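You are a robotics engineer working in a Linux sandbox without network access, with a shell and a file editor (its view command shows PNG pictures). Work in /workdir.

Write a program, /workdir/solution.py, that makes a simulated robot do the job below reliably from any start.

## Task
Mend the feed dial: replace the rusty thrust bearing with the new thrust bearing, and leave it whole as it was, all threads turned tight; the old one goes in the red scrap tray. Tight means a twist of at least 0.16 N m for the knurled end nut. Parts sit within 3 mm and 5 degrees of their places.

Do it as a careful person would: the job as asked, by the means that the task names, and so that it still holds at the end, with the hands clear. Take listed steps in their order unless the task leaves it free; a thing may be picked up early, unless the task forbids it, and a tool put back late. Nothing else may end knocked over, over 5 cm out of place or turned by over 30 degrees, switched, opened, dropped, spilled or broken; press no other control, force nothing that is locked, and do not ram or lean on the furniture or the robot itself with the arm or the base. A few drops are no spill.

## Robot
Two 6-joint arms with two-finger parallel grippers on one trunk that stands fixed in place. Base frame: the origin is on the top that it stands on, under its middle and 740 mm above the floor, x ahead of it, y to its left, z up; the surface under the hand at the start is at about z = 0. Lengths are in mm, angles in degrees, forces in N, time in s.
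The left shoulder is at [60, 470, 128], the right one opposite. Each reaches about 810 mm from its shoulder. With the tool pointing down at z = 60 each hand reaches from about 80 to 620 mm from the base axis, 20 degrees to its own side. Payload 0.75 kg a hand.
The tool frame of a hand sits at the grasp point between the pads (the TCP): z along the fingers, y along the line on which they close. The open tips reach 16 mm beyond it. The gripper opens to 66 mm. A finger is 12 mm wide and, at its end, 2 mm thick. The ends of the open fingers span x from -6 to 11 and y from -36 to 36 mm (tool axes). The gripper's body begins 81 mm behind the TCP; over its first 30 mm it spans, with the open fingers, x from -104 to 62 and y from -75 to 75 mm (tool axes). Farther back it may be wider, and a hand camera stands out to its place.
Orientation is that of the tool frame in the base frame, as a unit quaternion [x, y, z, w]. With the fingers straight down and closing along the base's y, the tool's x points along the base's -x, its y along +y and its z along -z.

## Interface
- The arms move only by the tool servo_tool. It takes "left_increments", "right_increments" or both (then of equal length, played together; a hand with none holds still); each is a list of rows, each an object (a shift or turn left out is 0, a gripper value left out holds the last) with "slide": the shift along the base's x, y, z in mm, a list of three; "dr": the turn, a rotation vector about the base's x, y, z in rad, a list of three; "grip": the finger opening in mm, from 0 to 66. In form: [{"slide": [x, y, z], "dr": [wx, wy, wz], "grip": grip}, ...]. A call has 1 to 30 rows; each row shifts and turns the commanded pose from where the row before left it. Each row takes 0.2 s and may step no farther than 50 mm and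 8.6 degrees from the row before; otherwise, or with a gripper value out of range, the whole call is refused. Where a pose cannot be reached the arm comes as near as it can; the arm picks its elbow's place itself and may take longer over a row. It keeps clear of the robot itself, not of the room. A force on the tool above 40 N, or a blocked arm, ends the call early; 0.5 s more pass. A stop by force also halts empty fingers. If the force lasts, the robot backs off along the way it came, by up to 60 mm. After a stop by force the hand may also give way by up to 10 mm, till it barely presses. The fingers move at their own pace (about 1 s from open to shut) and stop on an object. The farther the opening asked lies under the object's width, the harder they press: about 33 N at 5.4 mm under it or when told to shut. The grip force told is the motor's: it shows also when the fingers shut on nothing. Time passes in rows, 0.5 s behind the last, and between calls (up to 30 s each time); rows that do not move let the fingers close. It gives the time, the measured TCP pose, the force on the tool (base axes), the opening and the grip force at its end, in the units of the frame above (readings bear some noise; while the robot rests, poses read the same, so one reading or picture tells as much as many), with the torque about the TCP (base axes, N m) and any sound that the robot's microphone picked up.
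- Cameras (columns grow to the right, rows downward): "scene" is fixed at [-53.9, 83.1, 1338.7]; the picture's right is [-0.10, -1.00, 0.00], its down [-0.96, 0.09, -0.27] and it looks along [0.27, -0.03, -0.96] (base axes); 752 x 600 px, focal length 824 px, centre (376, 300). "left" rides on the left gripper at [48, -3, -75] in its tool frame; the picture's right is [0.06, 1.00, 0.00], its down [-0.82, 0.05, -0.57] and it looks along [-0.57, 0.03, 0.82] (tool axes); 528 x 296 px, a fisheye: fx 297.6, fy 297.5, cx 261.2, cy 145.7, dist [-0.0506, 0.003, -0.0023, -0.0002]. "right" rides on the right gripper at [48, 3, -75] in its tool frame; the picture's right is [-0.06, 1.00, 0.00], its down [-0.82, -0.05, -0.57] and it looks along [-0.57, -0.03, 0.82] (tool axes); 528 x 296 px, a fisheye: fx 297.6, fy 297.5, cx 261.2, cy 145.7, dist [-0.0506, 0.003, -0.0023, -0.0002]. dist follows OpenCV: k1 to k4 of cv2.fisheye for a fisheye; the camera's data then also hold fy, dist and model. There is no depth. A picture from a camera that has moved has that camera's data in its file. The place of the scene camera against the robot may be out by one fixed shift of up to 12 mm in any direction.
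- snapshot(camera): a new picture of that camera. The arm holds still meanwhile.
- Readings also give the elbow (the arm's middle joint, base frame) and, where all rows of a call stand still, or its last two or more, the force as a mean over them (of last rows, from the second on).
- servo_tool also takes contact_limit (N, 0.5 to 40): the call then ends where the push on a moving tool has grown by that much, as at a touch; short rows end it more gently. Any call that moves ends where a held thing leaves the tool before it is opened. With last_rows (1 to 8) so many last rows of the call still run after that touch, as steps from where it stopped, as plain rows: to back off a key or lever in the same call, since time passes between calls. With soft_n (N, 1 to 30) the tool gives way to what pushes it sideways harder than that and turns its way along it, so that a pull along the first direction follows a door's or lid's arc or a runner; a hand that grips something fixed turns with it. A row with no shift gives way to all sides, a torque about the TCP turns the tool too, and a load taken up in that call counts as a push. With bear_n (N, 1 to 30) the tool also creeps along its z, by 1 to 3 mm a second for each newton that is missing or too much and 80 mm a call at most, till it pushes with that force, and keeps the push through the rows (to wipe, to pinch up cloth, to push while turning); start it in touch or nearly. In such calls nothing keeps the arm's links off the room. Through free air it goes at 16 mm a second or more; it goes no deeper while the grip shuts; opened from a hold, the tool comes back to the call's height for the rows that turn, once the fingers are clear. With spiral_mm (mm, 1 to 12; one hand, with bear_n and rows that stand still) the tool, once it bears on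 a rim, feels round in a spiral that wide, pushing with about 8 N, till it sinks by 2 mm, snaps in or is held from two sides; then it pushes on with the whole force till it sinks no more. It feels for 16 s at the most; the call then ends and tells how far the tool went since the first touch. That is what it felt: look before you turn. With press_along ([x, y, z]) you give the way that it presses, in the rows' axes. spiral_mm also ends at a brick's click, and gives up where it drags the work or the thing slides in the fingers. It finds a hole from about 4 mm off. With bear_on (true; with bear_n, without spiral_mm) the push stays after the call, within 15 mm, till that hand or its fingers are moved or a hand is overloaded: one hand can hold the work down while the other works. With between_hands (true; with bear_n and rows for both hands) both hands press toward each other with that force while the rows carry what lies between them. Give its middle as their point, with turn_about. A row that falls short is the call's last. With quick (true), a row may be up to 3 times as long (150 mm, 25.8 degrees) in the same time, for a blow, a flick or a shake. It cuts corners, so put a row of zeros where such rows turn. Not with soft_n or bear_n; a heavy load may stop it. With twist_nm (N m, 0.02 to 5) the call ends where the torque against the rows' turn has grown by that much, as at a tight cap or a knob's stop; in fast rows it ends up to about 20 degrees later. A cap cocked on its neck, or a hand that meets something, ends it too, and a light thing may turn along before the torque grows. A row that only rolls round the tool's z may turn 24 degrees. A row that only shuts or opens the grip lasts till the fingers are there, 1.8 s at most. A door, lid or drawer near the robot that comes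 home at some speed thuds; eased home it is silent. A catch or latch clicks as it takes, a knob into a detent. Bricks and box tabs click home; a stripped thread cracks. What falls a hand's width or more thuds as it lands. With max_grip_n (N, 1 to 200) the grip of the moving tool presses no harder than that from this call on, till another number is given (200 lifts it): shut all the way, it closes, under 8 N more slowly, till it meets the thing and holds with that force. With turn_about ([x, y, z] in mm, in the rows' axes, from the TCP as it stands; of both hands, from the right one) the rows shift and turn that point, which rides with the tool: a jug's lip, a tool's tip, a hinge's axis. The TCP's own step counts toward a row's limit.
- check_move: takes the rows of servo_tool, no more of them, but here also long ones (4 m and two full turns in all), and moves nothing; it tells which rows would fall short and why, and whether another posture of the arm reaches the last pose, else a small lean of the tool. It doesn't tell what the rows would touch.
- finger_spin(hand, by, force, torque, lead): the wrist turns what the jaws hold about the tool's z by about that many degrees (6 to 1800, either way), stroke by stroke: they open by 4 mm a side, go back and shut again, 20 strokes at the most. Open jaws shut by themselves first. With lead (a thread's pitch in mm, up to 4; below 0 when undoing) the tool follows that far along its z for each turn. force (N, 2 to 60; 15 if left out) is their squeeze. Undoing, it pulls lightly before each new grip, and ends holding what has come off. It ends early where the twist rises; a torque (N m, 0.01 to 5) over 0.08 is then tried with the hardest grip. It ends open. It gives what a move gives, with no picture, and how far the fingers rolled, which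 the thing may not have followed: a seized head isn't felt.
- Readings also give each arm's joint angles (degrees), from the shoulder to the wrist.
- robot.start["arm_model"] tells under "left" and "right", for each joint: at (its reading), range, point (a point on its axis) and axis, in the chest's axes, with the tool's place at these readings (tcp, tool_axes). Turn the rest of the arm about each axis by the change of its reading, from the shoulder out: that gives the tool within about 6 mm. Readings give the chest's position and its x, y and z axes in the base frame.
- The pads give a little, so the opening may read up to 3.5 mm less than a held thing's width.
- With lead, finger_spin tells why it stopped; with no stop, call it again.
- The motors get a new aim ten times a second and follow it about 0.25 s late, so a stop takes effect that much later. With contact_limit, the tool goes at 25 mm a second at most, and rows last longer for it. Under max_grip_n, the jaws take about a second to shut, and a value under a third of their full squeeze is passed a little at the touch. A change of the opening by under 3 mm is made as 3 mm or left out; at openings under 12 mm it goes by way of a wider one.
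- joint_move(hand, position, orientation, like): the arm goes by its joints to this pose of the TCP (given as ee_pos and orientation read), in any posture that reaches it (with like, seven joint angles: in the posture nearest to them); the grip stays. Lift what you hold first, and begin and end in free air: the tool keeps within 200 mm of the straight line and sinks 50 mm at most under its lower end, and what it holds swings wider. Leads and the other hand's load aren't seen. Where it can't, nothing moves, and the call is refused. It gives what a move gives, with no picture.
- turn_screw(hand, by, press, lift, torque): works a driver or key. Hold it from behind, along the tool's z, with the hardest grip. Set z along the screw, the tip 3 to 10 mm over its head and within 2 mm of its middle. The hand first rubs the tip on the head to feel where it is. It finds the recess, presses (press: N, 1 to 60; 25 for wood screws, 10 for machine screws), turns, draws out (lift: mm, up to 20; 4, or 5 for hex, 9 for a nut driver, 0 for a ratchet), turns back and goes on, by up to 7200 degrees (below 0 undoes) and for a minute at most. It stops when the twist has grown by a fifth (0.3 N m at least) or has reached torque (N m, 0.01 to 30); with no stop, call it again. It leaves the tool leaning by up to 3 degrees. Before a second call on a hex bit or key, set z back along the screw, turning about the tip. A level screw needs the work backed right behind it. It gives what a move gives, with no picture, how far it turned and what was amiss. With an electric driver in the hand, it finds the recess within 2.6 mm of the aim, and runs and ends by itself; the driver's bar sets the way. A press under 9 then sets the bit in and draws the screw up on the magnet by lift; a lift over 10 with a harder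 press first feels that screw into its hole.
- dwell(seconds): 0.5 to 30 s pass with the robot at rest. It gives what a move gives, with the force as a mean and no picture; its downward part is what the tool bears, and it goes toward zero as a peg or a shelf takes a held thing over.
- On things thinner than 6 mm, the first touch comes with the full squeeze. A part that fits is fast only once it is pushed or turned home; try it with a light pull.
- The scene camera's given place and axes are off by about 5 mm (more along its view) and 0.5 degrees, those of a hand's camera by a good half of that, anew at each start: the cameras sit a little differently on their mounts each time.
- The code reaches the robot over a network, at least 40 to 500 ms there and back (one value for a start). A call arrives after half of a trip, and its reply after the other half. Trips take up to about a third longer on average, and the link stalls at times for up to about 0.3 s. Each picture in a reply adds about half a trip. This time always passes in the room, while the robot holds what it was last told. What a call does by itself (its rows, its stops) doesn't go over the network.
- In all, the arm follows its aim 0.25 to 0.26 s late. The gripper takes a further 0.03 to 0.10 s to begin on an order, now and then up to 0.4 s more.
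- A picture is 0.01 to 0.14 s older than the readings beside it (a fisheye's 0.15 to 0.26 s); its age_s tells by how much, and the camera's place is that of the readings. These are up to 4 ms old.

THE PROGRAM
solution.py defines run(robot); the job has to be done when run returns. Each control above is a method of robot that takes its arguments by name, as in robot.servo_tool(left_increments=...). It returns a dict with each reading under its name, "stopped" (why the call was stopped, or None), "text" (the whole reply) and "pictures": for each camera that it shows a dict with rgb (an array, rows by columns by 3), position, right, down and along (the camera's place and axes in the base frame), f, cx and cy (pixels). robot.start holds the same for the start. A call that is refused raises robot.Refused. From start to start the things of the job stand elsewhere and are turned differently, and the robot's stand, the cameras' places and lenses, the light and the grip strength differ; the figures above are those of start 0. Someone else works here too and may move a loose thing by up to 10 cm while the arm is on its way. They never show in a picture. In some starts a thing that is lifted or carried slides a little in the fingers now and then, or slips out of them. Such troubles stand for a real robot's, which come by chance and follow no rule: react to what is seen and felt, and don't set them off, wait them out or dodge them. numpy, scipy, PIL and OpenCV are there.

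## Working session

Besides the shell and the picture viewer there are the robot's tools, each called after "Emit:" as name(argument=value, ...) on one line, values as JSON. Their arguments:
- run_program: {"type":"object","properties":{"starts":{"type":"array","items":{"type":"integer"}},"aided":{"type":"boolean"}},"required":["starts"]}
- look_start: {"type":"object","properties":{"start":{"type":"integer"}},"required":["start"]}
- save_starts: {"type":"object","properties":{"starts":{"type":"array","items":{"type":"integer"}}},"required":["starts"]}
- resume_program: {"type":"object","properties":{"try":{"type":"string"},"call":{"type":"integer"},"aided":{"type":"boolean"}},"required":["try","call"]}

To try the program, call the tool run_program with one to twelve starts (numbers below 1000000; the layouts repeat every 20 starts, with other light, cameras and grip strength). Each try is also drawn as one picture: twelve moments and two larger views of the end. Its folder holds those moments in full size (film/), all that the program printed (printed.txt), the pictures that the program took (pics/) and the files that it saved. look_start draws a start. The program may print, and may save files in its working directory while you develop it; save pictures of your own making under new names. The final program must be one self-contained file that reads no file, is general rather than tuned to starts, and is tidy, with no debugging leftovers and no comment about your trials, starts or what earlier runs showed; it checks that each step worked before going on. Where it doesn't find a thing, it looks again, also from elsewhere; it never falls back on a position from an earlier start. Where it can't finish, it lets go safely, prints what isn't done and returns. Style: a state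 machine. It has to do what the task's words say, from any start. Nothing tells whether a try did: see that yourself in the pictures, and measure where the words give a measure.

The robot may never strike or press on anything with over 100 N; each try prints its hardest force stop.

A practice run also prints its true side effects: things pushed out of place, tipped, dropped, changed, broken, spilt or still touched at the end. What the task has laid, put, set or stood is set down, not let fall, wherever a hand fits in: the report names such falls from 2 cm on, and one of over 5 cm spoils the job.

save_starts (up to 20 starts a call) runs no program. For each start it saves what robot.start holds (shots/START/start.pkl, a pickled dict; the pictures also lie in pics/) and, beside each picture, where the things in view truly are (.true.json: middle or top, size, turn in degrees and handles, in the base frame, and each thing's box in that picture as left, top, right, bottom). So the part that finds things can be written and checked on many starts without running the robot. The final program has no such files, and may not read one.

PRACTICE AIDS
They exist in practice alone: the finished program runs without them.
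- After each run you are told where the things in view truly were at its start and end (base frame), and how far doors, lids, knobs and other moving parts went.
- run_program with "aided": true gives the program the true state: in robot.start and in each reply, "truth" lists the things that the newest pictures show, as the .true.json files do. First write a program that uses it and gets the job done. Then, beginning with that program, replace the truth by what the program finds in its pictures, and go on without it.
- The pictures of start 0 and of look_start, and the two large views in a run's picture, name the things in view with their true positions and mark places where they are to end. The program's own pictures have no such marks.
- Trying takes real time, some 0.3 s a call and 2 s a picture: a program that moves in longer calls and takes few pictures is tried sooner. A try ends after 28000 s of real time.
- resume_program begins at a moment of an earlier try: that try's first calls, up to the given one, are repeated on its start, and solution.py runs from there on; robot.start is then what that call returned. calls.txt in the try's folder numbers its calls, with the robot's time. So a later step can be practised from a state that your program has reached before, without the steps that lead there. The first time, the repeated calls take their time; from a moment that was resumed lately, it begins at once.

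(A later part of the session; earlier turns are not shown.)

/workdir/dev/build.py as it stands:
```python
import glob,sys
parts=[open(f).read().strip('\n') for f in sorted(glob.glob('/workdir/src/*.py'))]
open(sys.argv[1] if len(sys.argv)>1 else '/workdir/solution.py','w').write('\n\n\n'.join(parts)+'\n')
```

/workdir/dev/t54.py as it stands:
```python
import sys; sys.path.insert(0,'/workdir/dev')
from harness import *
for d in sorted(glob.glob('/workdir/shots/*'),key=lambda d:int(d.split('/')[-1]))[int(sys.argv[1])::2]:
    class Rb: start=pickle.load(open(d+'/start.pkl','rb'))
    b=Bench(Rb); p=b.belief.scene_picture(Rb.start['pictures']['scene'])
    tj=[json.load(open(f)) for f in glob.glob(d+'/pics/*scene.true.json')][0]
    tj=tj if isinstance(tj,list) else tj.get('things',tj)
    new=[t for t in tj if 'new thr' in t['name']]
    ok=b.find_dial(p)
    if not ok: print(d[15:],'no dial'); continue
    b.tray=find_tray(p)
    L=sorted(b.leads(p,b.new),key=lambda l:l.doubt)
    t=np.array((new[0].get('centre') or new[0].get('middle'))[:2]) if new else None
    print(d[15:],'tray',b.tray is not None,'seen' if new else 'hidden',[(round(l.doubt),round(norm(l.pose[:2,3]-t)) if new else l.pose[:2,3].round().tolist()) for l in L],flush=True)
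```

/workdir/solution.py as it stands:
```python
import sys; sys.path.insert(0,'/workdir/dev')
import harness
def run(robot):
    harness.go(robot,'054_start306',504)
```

```bash
cd /workdir && cat src/80_job.py
```

```text
# ---------------------------------------------------------------------------
# The job, as a state machine
# ---------------------------------------------------------------------------
class State(Enum):
    SURVEY = auto()
    CHOOSE = auto()
    SEARCH = auto()
    UNSCREW = auto()
    NOTE_SCALE = auto()
    PULL_OFF = auto()
    IDENTIFY = auto()
    PICK_UP = auto()
    PARK = auto()
    SCRAP = auto()
    PUT_ON = auto()
    ALIGN = auto()
    TIGHTEN = auto()
    INSPECT = auto()
    FINISH = auto()
    RECOVER = auto()
    GIVE_UP = auto()
    DONE = auto()


class Job:
    """Each state is the method of its name, which returns the next state or raises a Setback."""

    STROKE = 300.0
    TWIST = 0.22

    def __init__(self, robot):
        self.bench = Bench(robot)
        self.worker = self.arm = self.part = None
        self.scale = []  # the drum's, as it stood at first
        self.tight = False
        self.inspected = self.aligned = True
        self.visits = Counter()

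    def run(self, state=State.SURVEY):
        while state is not State.DONE:
            try:
                state = self.enter(state)
            except (Setback, self.bench.robot.Refused) as trouble:
                print(f"{state.name}: {trouble}")
                state = {State.GIVE_UP: State.DONE, State.RECOVER: State.CHOOSE}.get(state, State.RECOVER)

    def enter(self, state):
        self.visits[state, self.part] += 1
        if self.visits[state, self.part] > (80 if state is State.CHOOSE else 15):
            return State.GIVE_UP
        return getattr(self, state.name.lower())()

    # -- deciding -----------------------------------------------------------
    def survey(self):
        """Find the dial, and choose the arm that works on it."""
        bench = self.bench
        if not any(bench.find_dial(picture) for picture in bench.overviews()):
            raise Setback("the dial is not to be seen")
        top = bench.belief.dial @ bench.nut.seat @ bench.nut.grasp(0)
        self.worker = self.arm = bench.use(max(bench.arms, key=lambda arm: arm.chain.slack(top)))
        bench.crank.seat = bench.crank.on_dial.copy()
        return State.SEARCH

    def search(self):
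        """Look for whatever is missing from one place after another, till there is a good lead to it."""
        bench = self.bench
        for part in bench.lost:
            bench.find_on_spindle(self.worker, part)
        if not bench.lost and bench.tray is not None:
            return State.CHOOSE
        best = dict.fromkeys(bench.lost, Lead(np.inf, None))
        for picture in bench.overviews([part.left_at[:3, 3] for part in best if part.left_at is not None]):
            bench.table.add(picture)
            bench.tray = next((tray for tray in (find_tray(picture), bench.tray) if tray is not None), None)
            for part in best:
                best[part] = min([best[part], *bench.leads(picture, part)], key=lambda lead: lead.doubt)
            if bench.tray is not None and all(lead.doubt < Lead.WEAK for lead in best.values()):
                break
        for part, lead in best.items():
            if lead.pose is not None:
                bench.presume(part, lead.pose)
        unseen = [part.name for part in bench.lost] + ["tray"] * (bench.tray is None)
        if unseen:
            raise Setback("not found: " + ", ".join(unseen))
        return State.CHOOSE

    def choose(self):
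        """The next step follows from where the parts are."""
        bench = self.bench
        if self.worker is None:
            return State.SURVEY
        if bench.tray is None or bench.lost:
            return State.SEARCH
        if self.arm.load:
            self.part = self.arm.load
            upright_enough = not self.part.pitch and lean_of(self.part.in_hand) < (25 if self.part is bench.old else 5)
            well_held = upright_enough and self.arm.mishaps < 2
            if not (well_held and self.part is self.due() and self.arm is self.taker(self.part)):
                return State.PARK
            return State.SCRAP if self.part is bench.old else State.PUT_ON
        for self.part in bench.at(Where.TABLE, Where.TRAY):
            if not self.part.identified:
                return State.IDENTIFY
        self.part = bench.stack[-1] if bench.stack else None
        if self.part is bench.drum and not self.scale and self.visits[State.NOTE_SCALE, self.part] < 3:
            return State.NOTE_SCALE
        if not self.inspected and (self.amiss() or self.tight):
            return State.INSPECT
        if self.amiss():
            return State.UNSCREW if self.part is bench.nut else State.PULL_OFF
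        if self.part is bench.drum and not self.aligned and self.visits[State.ALIGN, self.part] < 6:
            return State.ALIGN
        if self.due():
            self.part = self.due()
            return State.PICK_UP
        return State.FINISH if self.tight else State.TIGHTEN

    def amiss(self):
        """Whether the stack holds the rusty bearing, or a part that is worth putting on anew."""
        bench = self.bench
        return any(part is bench.old or not part.seated and self.visits[State.PULL_OFF, part] < 4
                   for part in bench.stack if part is not bench.nut)

    def due(self):
        """The part that is next to go to its final place, unless more has to come off first."""
        bench = self.bench
        if self.amiss():
            return None
        if bench.old.where is not Where.TRAY:
            return bench.old
        return next((part for part in bench.parts[1:] if part not in bench.stack), None)

    def taker(self, part):
        """The arm that can bring a part to its final place."""
        bench = self.bench
        if part is not bench.old or bench.tray is None:
            return self.worker
        pose = bench.tray @ part.grasp(0)
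        return max(bench.arms, key=lambda arm: min(arm.chain.slack(pose), 15 + (arm is self.worker)))

    def cheapest(self, options, costs):
        if not np.isfinite(costs).any():
            raise Setback(f"no way to handle the {self.part.name} is within reach")
        return options[int(np.argmin(costs))]

    def placing(self, places, yaws, attitude=frame(), pitch=0):
        """The pose for the load, among some places and yaws, that is the easiest to bring it to."""
        bench, arm, part = self.bench, self.arm, self.part
        poses = [upright(place, yaw) @ attitude for place in places for yaw in yaws]
        costs = bench.awkwardness(arm, [pose @ inverse(part.in_hand) for pose in poses], part.opening, poses[0])
        costs += np.arange(len(poses)) // len(yaws)
        if pitch:  # it will have to be taken up and turned further
            best = np.argsort(costs)[:24]
            poses = [poses[index] for index in best]
            costs = costs[best] + [min(bench.ways_to_take(arm, part, *part.at_rest(pose, 0))[1]) for pose in poses]
        return self.cheapest(poses, costs)

    # -- on the spindle -----------------------------------------------------
    def approach(self):
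        """Bring the worker's open fingers round the top part of the stack."""
        bench, part = self.bench, self.part
        arm = self.arm = bench.use(self.worker)
        pose, grasps = bench.pose_of(part), part.grasps()
        grasp = self.cheapest(grasps, bench.awkwardness(arm, [pose @ each for each in grasps], part.opening, pose))
        arm.grip(part.opening)
        arm.travel(bench.view(arm, pose[:3, 3], arm.winding(pose @ grasp)))
        picture = arm.look()
        if not bench.sight_dial(picture):
            bench.calibrate(arm)
        elif not bench.sight_on_dial(picture, part, 1.5 * (part is bench.nut)):
            raise bench.missing(part, "on the spindle")
        goal = bench.pose_of(part) @ grasp
        above = shifted(goal, EZ * max(25, SPINDLE_TOP + 22 - goal[2, 3]))
        arm.travel(above)
        if part is bench.nut:
            arm.grip(2 * part.radius + 10)
            arm.fix_aim()
        arm.settle(above, 1.2)
        if not arm.creep(goal, 15):
            raise Setback(f"the fingers do not get round the {part.name}")
        if part is not bench.nut:
            arm.settle(goal)

    def take_nut(self, winding):
        """Let go of the nut, wind the wrist back, measure the nut's height and grip it anew."""
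        bench, arm, nut = self.bench, self.arm, self.bench.nut
        arm.grip(2 * nut.radius + 9)
        if apart(arm.pose, bench.belief.dial) > 8:
            raise Setback("the hand has slipped off the nut")
        arm.rise((bench.pose_of(nut) @ nut.grasp(0))[2, 3] + 9)
        arm.roll(arm.winding(arm.pose) - winding, 24)
        bench.sight_on_dial(arm.look(), nut, 0.8)
        nut.on_dial = frame(nut.on_dial[:3, 3])
        arm.settle(bench.pose_of(nut) @ nut.grasp(arm.yaw - yaw_of(bench.belief.dial)), 0.9)
        arm.grip(0)
        if not nut.fills(arm.width):
            raise bench.missing(nut, "between the fingers")

    def turn_nut(self, degrees, step, twist):
        """Turn the nut, near the thread's end with a light push the way it goes; False where it resists."""
        arm, nut = self.arm, self.bench.nut
        before, yaw, rise = arm.pose, arm.winding(arm.pose), nut.on_dial[2, 3] - nut.seat[2, 3]
        push = dict(bear_n=3, press_along=[0, 0, -int(np.sign(degrees))]) if rise > THREAD_LENGTH - 2.5 else {}
        whole = arm.roll(degrees, step, twist_nm=twist, **push)
        if push and whole and degrees > 0:
            arm.strain = -arm.PRELOAD * EZ
        rise += PITCH * (arm.winding(arm.pose) - yaw) / 360
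        nut.on_dial = shifted(nut.seat, EZ * np.clip(rise, 0, THREAD_LENGTH))
        return whole and nut.fills(arm.width) and apart(arm.pose, before) < 4

    def unscrew(self):
        """Turn the nut back under a light pull till it rises with the hand."""
        self.approach()
        bench, arm, nut = self.bench, self.arm, self.bench.nut
        jammed = self.tight = False
        for _ in range(16):
            self.take_nut(-self.STROKE / 2 + 25 * jammed)
            in_hand, height = inverse(arm.pose) @ bench.pose_of(nut), arm.pose[2, 3]
            if jammed:
                self.turn_nut(25, 8, self.TWIST)
            for share in (0.1, 0.45, 0.45):
                turned = self.turn_nut(-share * self.STROKE, 14, 1.0 if nut.seated else self.TWIST)
                if arm.pose[2, 3] > height + 5 and arm.push > -13 and nut.fills(arm.width) and not nut.seated:
                    arm.seize(nut, arm.pose @ in_hand)
                    self.lift_off()
                    return State.CHOOSE
                jammed = not turned and not nut.seated
                if not turned:
                    break
        raise Setback("the nut does not come off")

    def tighten(self):
        """Run the nut down; it is tight once it has twice withstood the twist, the second time slowly."""
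        self.approach()
        arm, nut = self.arm, self.bench.nut
        stops = 0
        for _ in range(16):
            self.take_nut(self.STROKE / 2)
            if stops and not nut.seated:
                print("The nut binds above its seat.")
                self.withdraw()
                return State.UNSCREW
            self.turn_nut(*((60, 3) if stops else (self.STROKE, 10)), self.TWIST)
            stops = stops + 1 if "torque" in arm.stop else 0
            if stops == 2:
                self.tight, self.inspected = True, False
                self.withdraw()
                return State.CHOOSE
        raise Setback("the nut does not get tight")

    def withdraw(self):
        """Open the fingers a little and draw them up clear of the stack."""
        arm, part = self.arm, self.part
        if part.fills(arm.width):
            arm.grip(arm.width + 10)
        if not arm.rise(max(SPINDLE_TOP, part.on_dial[2, 3] + part.height) + 23):
            raise Setback("the hand is caught on the dial")

    def lift_off(self):
        """Draw the load up the spindle till it is clear of it; if it sticks, put it back."""
        arm, part, start = self.arm, self.part, self.arm.pose
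        if not arm.rise(start[2, 3] + SPINDLE_TOP + 8 - arm.foot, 12):
            arm.creep(start, 8, play=0.5)
            arm.release(Where.SPINDLE)
            raise Setback(f"the {part.name} sticks on the spindle")

    def note_scale(self):
        """Note how the drum's scale stands before the drum comes off."""
        self.arm = self.bench.use(self.worker)
        self.scale = self.bench.read_scale(self.arm)
        if not self.scale:
            raise Setback("the drum's scale is not made out")
        return State.CHOOSE

    def align(self):
        """Turn the drum on the spindle till its scale stands as it did."""
        bench, drum = self.bench, self.part
        arm = self.arm = bench.use(self.worker)
        turn, agreement = turn_between(self.scale, bench.read_scale(arm))
        if drum.pitch:
            raise Setback("the drum is upside down")
        if agreement < 0.3:
            raise Setback("the drum's scale is not made out")
        self.aligned = abs(turn) <= 2
        if not self.aligned:
            self.approach()
            arm.grip(0)
            if not drum.fills(arm.width):
                raise bench.missing(drum, "between the fingers")
            pose = bench.pose_of(drum)
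            arm.move(pose @ upright(0, -np.clip(turn, -70, 70)) @ inverse(pose) @ arm.pose)
            self.withdraw()
        return State.CHOOSE

    def pull_off(self):
        """Take the top part off the spindle."""
        part = self.part
        self.aligned &= part is not self.bench.drum
        self.approach()
        self.arm.seize(part, self.bench.pose_of(part))
        self.lift_off()
        part.in_hand = part.gripped = part.in_hand @ part.rest(part.pitch)  # it may have sat upside down
        return State.CHOOSE

    def put_on(self):
        """Thread the load on the spindle, and let it go on its seat."""
        bench, arm, part = self.bench, self.bench.use(self.arm), self.part
        seat = bench.belief.dial @ part.seat
        yaws = [yaw_of(seat)] if part.keeps_yaw else range(0, 360, 15)
        yaw = yaw_of(self.placing([(*seat[:2, 3], SPINDLE_TOP + 4)], yaws))

        def hand_at(foot):
            return upright(bench.belief.dial[:3, 3] + foot * EZ, yaw) @ inverse(part.in_hand)

        seen = 0
        for side in (50, -50):
            hand = hand_at(SPINDLE_TOP)
            arm.travel(arm.over(shifted(hand, side * hand[:3, 1])))
            seen += bench.sight_dial(arm.look(), bench.stack)
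        if not seen:
            bench.calibrate(arm)
        if lean_of(part.in_hand) > 5:
            return State.CHOOSE
        arm.travel(hand_at(SPINDLE_TOP + 14))
        arm.settle(hand_at(SPINDLE_TOP + 10), 1.0)
        bench.sight_dial(arm.look(), bench.stack)
        arm.settle(hand_at(SPINDLE_TOP + 5), 0.4)
        level, leeway = (seat[2, 3] + THREAD_LENGTH, 3) if part is bench.nut else (seat[2, 3], 7)
        for foot, stride, play in ((SHOULDER + 4, 4, 0), (SHOULDER - 6, 4, 0.3), (0, 10, 0.6)):
            foot = max(foot, level - 0.5)
            while arm.foot > foot + 1 and not arm.creep(hand_at(foot), stride, play) and arm.foot > level + leeway:
                if not arm.feel_for_hole():
                    bench.distrust(arm)
                    raise Setback(f"the {part.name} does not go down the spindle")
            if apart(arm.pose @ part.in_hand, bench.belief.dial) > 6:
                bench.distrust(arm)
                raise Setback(f"the {part.name} has missed the spindle")
            if arm.foot < level + leeway:
                break
        part.on_dial = upright(level * EZ, yaw_of(inverse(bench.belief.dial) @ arm.release(Where.LOST)))
        self.inspected = False
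        self.withdraw()
        if not bench.sight_on_dial(arm.look(), part, 2.0):
            raise bench.missing(part, "on its seat")
        part.where = Where.SPINDLE
        return State.CHOOSE

    # -- on the table -------------------------------------------------------
    def identify(self):
        """Look from close by at a part that has been found or turned, till two views agree on how it lies."""
        bench, part = self.bench, self.part
        lead, seen = part.on_table, []
        for picture in bench.close_views(part):
            if bench.find_close(picture, part):
                if any(unlike(pose, part.on_table) < 18 for pose in seen):
                    part.identified, part.false_leads = True, []
                    return State.CHOOSE
                seen.append(part.on_table)
        part.false_leads.append(lead)
        raise bench.missing(part, "from close by")

    def pick_up(self):
        bench, part = self.bench, self.part
        taker = self.taker(part)
        options, costs = [], []
        for arm in bench.arms:
            grasps, cost = bench.ways_to_take(arm, part, part.on_table, part.pitch)
            if part.keeps_yaw and arm is taker and not part.pitch:
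                seat = bench.belief.dial @ part.seat
                cost += np.minimum(bench.awkwardness(arm, [seat @ grasp for grasp in grasps], part.opening, seat), 50)
            options += [(arm, grasp) for grasp in grasps]
            costs += list(cost + 15 * (arm is not taker))
        arm, grasp = self.cheapest(options, costs)
        self.arm = bench.use(arm)
        arm.failed_grasps.append(part.on_table @ grasp)  # till it has worked
        arm.grip(part.opening)
        arm.travel(part.on_table @ grasp @ frame(-50 * EZ))
        for back, off in ((22, 6), (0, 2), (0, 1)):
            if not bench.sight_on_table(arm.look(), part, off):
                raise bench.missing(part, "where it was")
            goal = part.on_table @ grasp @ frame(-back * EZ)
            if arm.creep(goal, 15):
                arm.settle(goal, 1.0)
            elif arm.pose[2, 3] < goal[2, 3] + 4:  # the tips are on the table
                arm.rise(arm.pose[2, 3] + 2.5)
                break
            else:
                raise Setback(f"the fingers do not get round the {part.name}")
        arm.seize(part, part.on_table)
        arm.failed_grasps.pop()
        bench.table.free |= bench.table.within(part.on_table[:3, 3], part.span + 8)
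        arm.move(arm.drawn_in(shifted(arm.pose, 30 * EZ), 8), step=10)
        return State.CHOOSE

    def set_down(self, pose, floor, where):
        """Lower the load to a pose, let it go and rise."""
        bench, arm, part = self.bench, self.arm, self.part
        plain = not part.pitch and lean_of(part.in_hand) < 25
        above = shifted(pose @ inverse(part.in_hand), 25 * EZ)
        arm.move(above, step=10)
        arm.settle(above, 2)
        arm.creep(pose @ inverse(part.in_hand), 8, play=2)
        if arm.foot > pose[2, 3] + (5 if plain else 15):
            bench.table.free &= ~bench.table.within(pose[:3, 3], 40)
            raise Setback(f"something is in the way under the {part.name}")
        part.lay(arm.release(where), floor)
        part.identified = plain
        arm.move(arm.drawn_in(shifted(arm.pose, 45 * EZ), 8), step=10)

    def park(self):
        """Put the load down on the table, as near to standing as the grasp allows."""
        bench, arm, part = self.bench, self.arm, self.part
        places = [(*place, 0) for place in bench.parking_places(part, arm, self.taker(part))]
        if not places:
            raise Setback(f"there is no room for the {part.name}")
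        pose = self.placing(places, range(0, 360, 20), *part.attitude(part.in_hand))
        arm.travel(shifted(pose @ inverse(part.in_hand), 60 * EZ))
        arm.look()
        self.set_down(pose, 0.0, Where.TABLE)
        if part.identified and not bench.sight_on_table(arm.look(), part, 3):
            raise bench.missing(part, "where it was put")
        return State.CHOOSE

    def scrap(self):
        bench, arm, part = self.bench, self.arm, self.part
        pose = self.placing([(*bench.tray[:2, 3], TRAY_FLOOR)], range(0, 360, 15))
        arm.travel(shifted(pose @ inverse(part.in_hand), 60 * EZ))
        if not bench.sight_tray(arm.look()):
            raise Setback("the tray is not where it was")
        self.set_down(upright((*bench.tray[:2, 3], TRAY_FLOOR), yaw_of(pose)), TRAY_FLOOR, Where.TRAY)
        picture = arm.look()
        if not bench.sight_on_table(picture, part, 3):
            raise bench.missing(part, "where it was put")
        ground = colours_round(picture, part.on_table, part.radius + 9)
        if is_red(ground).sum() <= len(ground) / 2:
            bench.tray = None
            raise bench.missing(part, "in the tray")
        return State.CHOOSE

    # -- ending -------------------------------------------------------------
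    def inspect(self):
        """Measure from three sides how the stack sits."""
        bench = self.bench
        self.worker.calibrated = False
        bench.use(self.worker)
        self.inspected = True
        self.tight &= bench.nut in bench.stack and bench.nut.seated
        return State.CHOOSE

    def report(self):
        """Print what is not done, if anything."""
        bench = self.bench
        undone = [f"the {part.name} is not on its seat" for part in bench.parts[1:]
                  if not (part in bench.stack and part.seated)]
        undone += ["the rusty bearing is not in the tray"] * (bench.old.where is not Where.TRAY)
        undone += ["the drum's scale is not known to stand as it did"] * (not self.aligned)
        undone += ["the nut is not known to be tight"] * (not self.tight)
        print("Not done: " + "; ".join(undone) if undone else
              "The feed dial has its new bearing, the nut is tight, and the old bearing is in the tray.")

    def finish(self):
        for arm in self.bench.arms:
            arm.rest()
        self.report()
        return State.DONE

    def recover(self):
        """Open empty fingers and rise clear of everything before the next try."""
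        self.inspected = False
        for arm in self.bench.arms:
            arm.mishaps += 1
            for attempt in range(4):
                if arm.pose[2, 3] > SPINDLE_TOP + 35:
                    break
                if arm.load and attempt == 2:
                    arm.release(Where.LOST)
                if not arm.load:
                    arm.grip(arm.width + 10)
                if not arm.rise(SPINDLE_TOP + 40, 12):
                    off = (arm.pose[:3, 3] - self.bench.belief.dial[:3, 3]) * (1, 1, 0)
                    free = -off if norm(off) < 30 else 15 * unit(off)
                    arm.move(shifted(arm.pose, free - arm.strain - 2 * EZ), step=5)
        return State.CHOOSE

    def give_up(self):
        """Say what is left to do, put down what is held, and draw the hands back."""
        self.report()
        self.recover()
        for self.arm in self.bench.arms:
            arm, self.part = self.arm, self.arm.load
            if arm.load:
                with suppress(Setback):
                    self.park()
            if arm.load:
                arm.creep(shifted(arm.pose, -arm.foot * EZ), 10, play=2)
                arm.release(Where.LOST)
            arm.rest()
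        return State.DONE


def run(robot):
    Job(robot).run()
```

Emit:
resume_program(try="054_start306", call=504, aided=true)

```text
start 306: the program ran to its end; ended at 1533 s after 505 calls; force stops 0; side effects: none; picture: runs/055_start306/film.png
truly, at the start (base frame, mm): new thrust bearing middle [375.0, 41.0, 6.0], turned 158.0 degrees; graduated drum middle [370.0, -80.0, 93.0], turned -90.0 degrees; black lock ring middle [370.0, -80.0, 110.0], turned -90.0 degrees; ball crank middle [370.0, -86.0, 143.0], turned -90.0 degrees; knurled end nut middle [370.0, -80.0, 144.0], turned -90.0 degrees; red scrap tray top [214.0, 96.0, 4.0], turned -159.0 degrees; red scrap tray middle [214.0, 96.0, 13.0], turned 21.0 degrees; blue twist drill middle [300.0, 341.0, 30.0], turned -90.0 degrees; bronze reducing sleeve middle [438.0, 341.0, 30.0], turned -90.0 degrees; red bar stop middle [309.0, 397.0, 30.0], turned -90.0 degrees; feed dial leaflet middle [626.0, -190.0, 133.0], turned -100.0 degrees
truly, at the end (base frame, mm): new thrust bearing middle [370.0, -80.0, 76.0], turned 51.0 degrees; graduated drum middle [370.0, -80.0, 93.0], turned -90.0 degrees; black lock ring middle [370.0, -80.0, 110.0], turned -90.0 degrees; ball crank middle [370.0, -86.0, 143.0], turned -90.0 degrees; knurled end nut middle [370.0, -80.0, 144.0], turned 77.0 degrees; rusty thrust bearing middle [213.0, 97.0, 10.0], turned -60.0 degrees; red scrap tray top [214.0, 96.0, 4.0], turned -159.0 degrees; green countersink middle [309.0, 453.0, 30.0], turned -90.0 degrees; red bar stop middle [309.0, 397.0, 30.0], turned -90.0 degrees; yellow center drill middle [311.0, 509.0, 30.0], turned -90.0 degrees; blue twist drill middle [300.0, 341.0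, 30.0], turned -90.0 degrees; tooling board middle [355.0, 425.0, 15.0], turned -90.0 degrees; bronze reducing sleeve middle [438.0, 453.0, 30.0], turned -90.0 degrees; bronze reducing sleeve middle [438.0, 397.0, 30.0], turned -90.0 degrees; bronze reducing sleeve middle [438.0, 509.0, 30.0], turned -90.0 degrees; bronze reducing sleeve middle [438.0, 341.0, 30.0], turned -90.0 degrees
ALIGN: the drum is upside down
PICK_UP: the end nut is not seen where it was
The feed dial has its new bearing, the nut is tight, and the old bearing is in the tray.
calls 1009 clock 1533.5 cpu 139
```

```bash
cd /workdir && python dev/build.py && python dev/names.py solution.py; wc -l solution.py; cp solution.py dev/solution_056.py; rm -rf dev/src_v12; cp -r src dev/src_v12; grep -n -i -E "open\(|pickle|truth|start[0-9]|debug|imwrite|\.save" solution.py; (time python dev/t54.py 0) 2>&1 | tail -30
```

```text
undefined set()
unused {'identify', 'inspect', 'search', 'survey', 'note_scale', 'give_up', 'align', 'tighten', 'pull_off', 'pick_up', 'choose', 'unscrew', 'scrap', 'put_on', 'score'}
unknown attrs {'T'}
long [] 2081 lines
2080 solution.py
0 tray False seen [(30, 20), (31, 27), (198, 417)]
2 tray True seen [(1, 15), (197, 163)]
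4 tray True seen [(37, 2), (38, 11), (197, 194)]
6 tray True seen [(18, 14), (61, 77), (82, 70)]
8 tray False seen [(44, 12), (46, 9), (46, 24)]
10 tray True seen [(29, 11), (204, 99), (227, 161)]
12 tray True seen [(25, 13), (27, 5), (192, 96), (194, 51)]
14 tray True seen [(33, 16), (33, 15), (189, 66), (192, 128)]
16 tray True seen [(58, 12), (60, 23)]
18 tray False seen []
200 tray False seen [(45, 11)]
202 tray True seen [(51, 8), (52, 3)]
204 tray True seen [(15, 9), (191, 365), (194, 373), (213, 378)]
206 tray True seen [(23, 4), (67, 77), (183, 204)]
208 tray False seen [(101, 22), (190, 275)]
210 tray True seen [(40, 3), (41, 14)]
212 tray True seen [(35, 5), (42, 14), (74, 63), (229, 102)]
214 no dial
216 tray True seen [(71, 6)]
218 tray True seen [(47, 5), (60, 35), (69, 45)]

real	2m5.903s
user	2m5.656s
sys	0m0.569s
```

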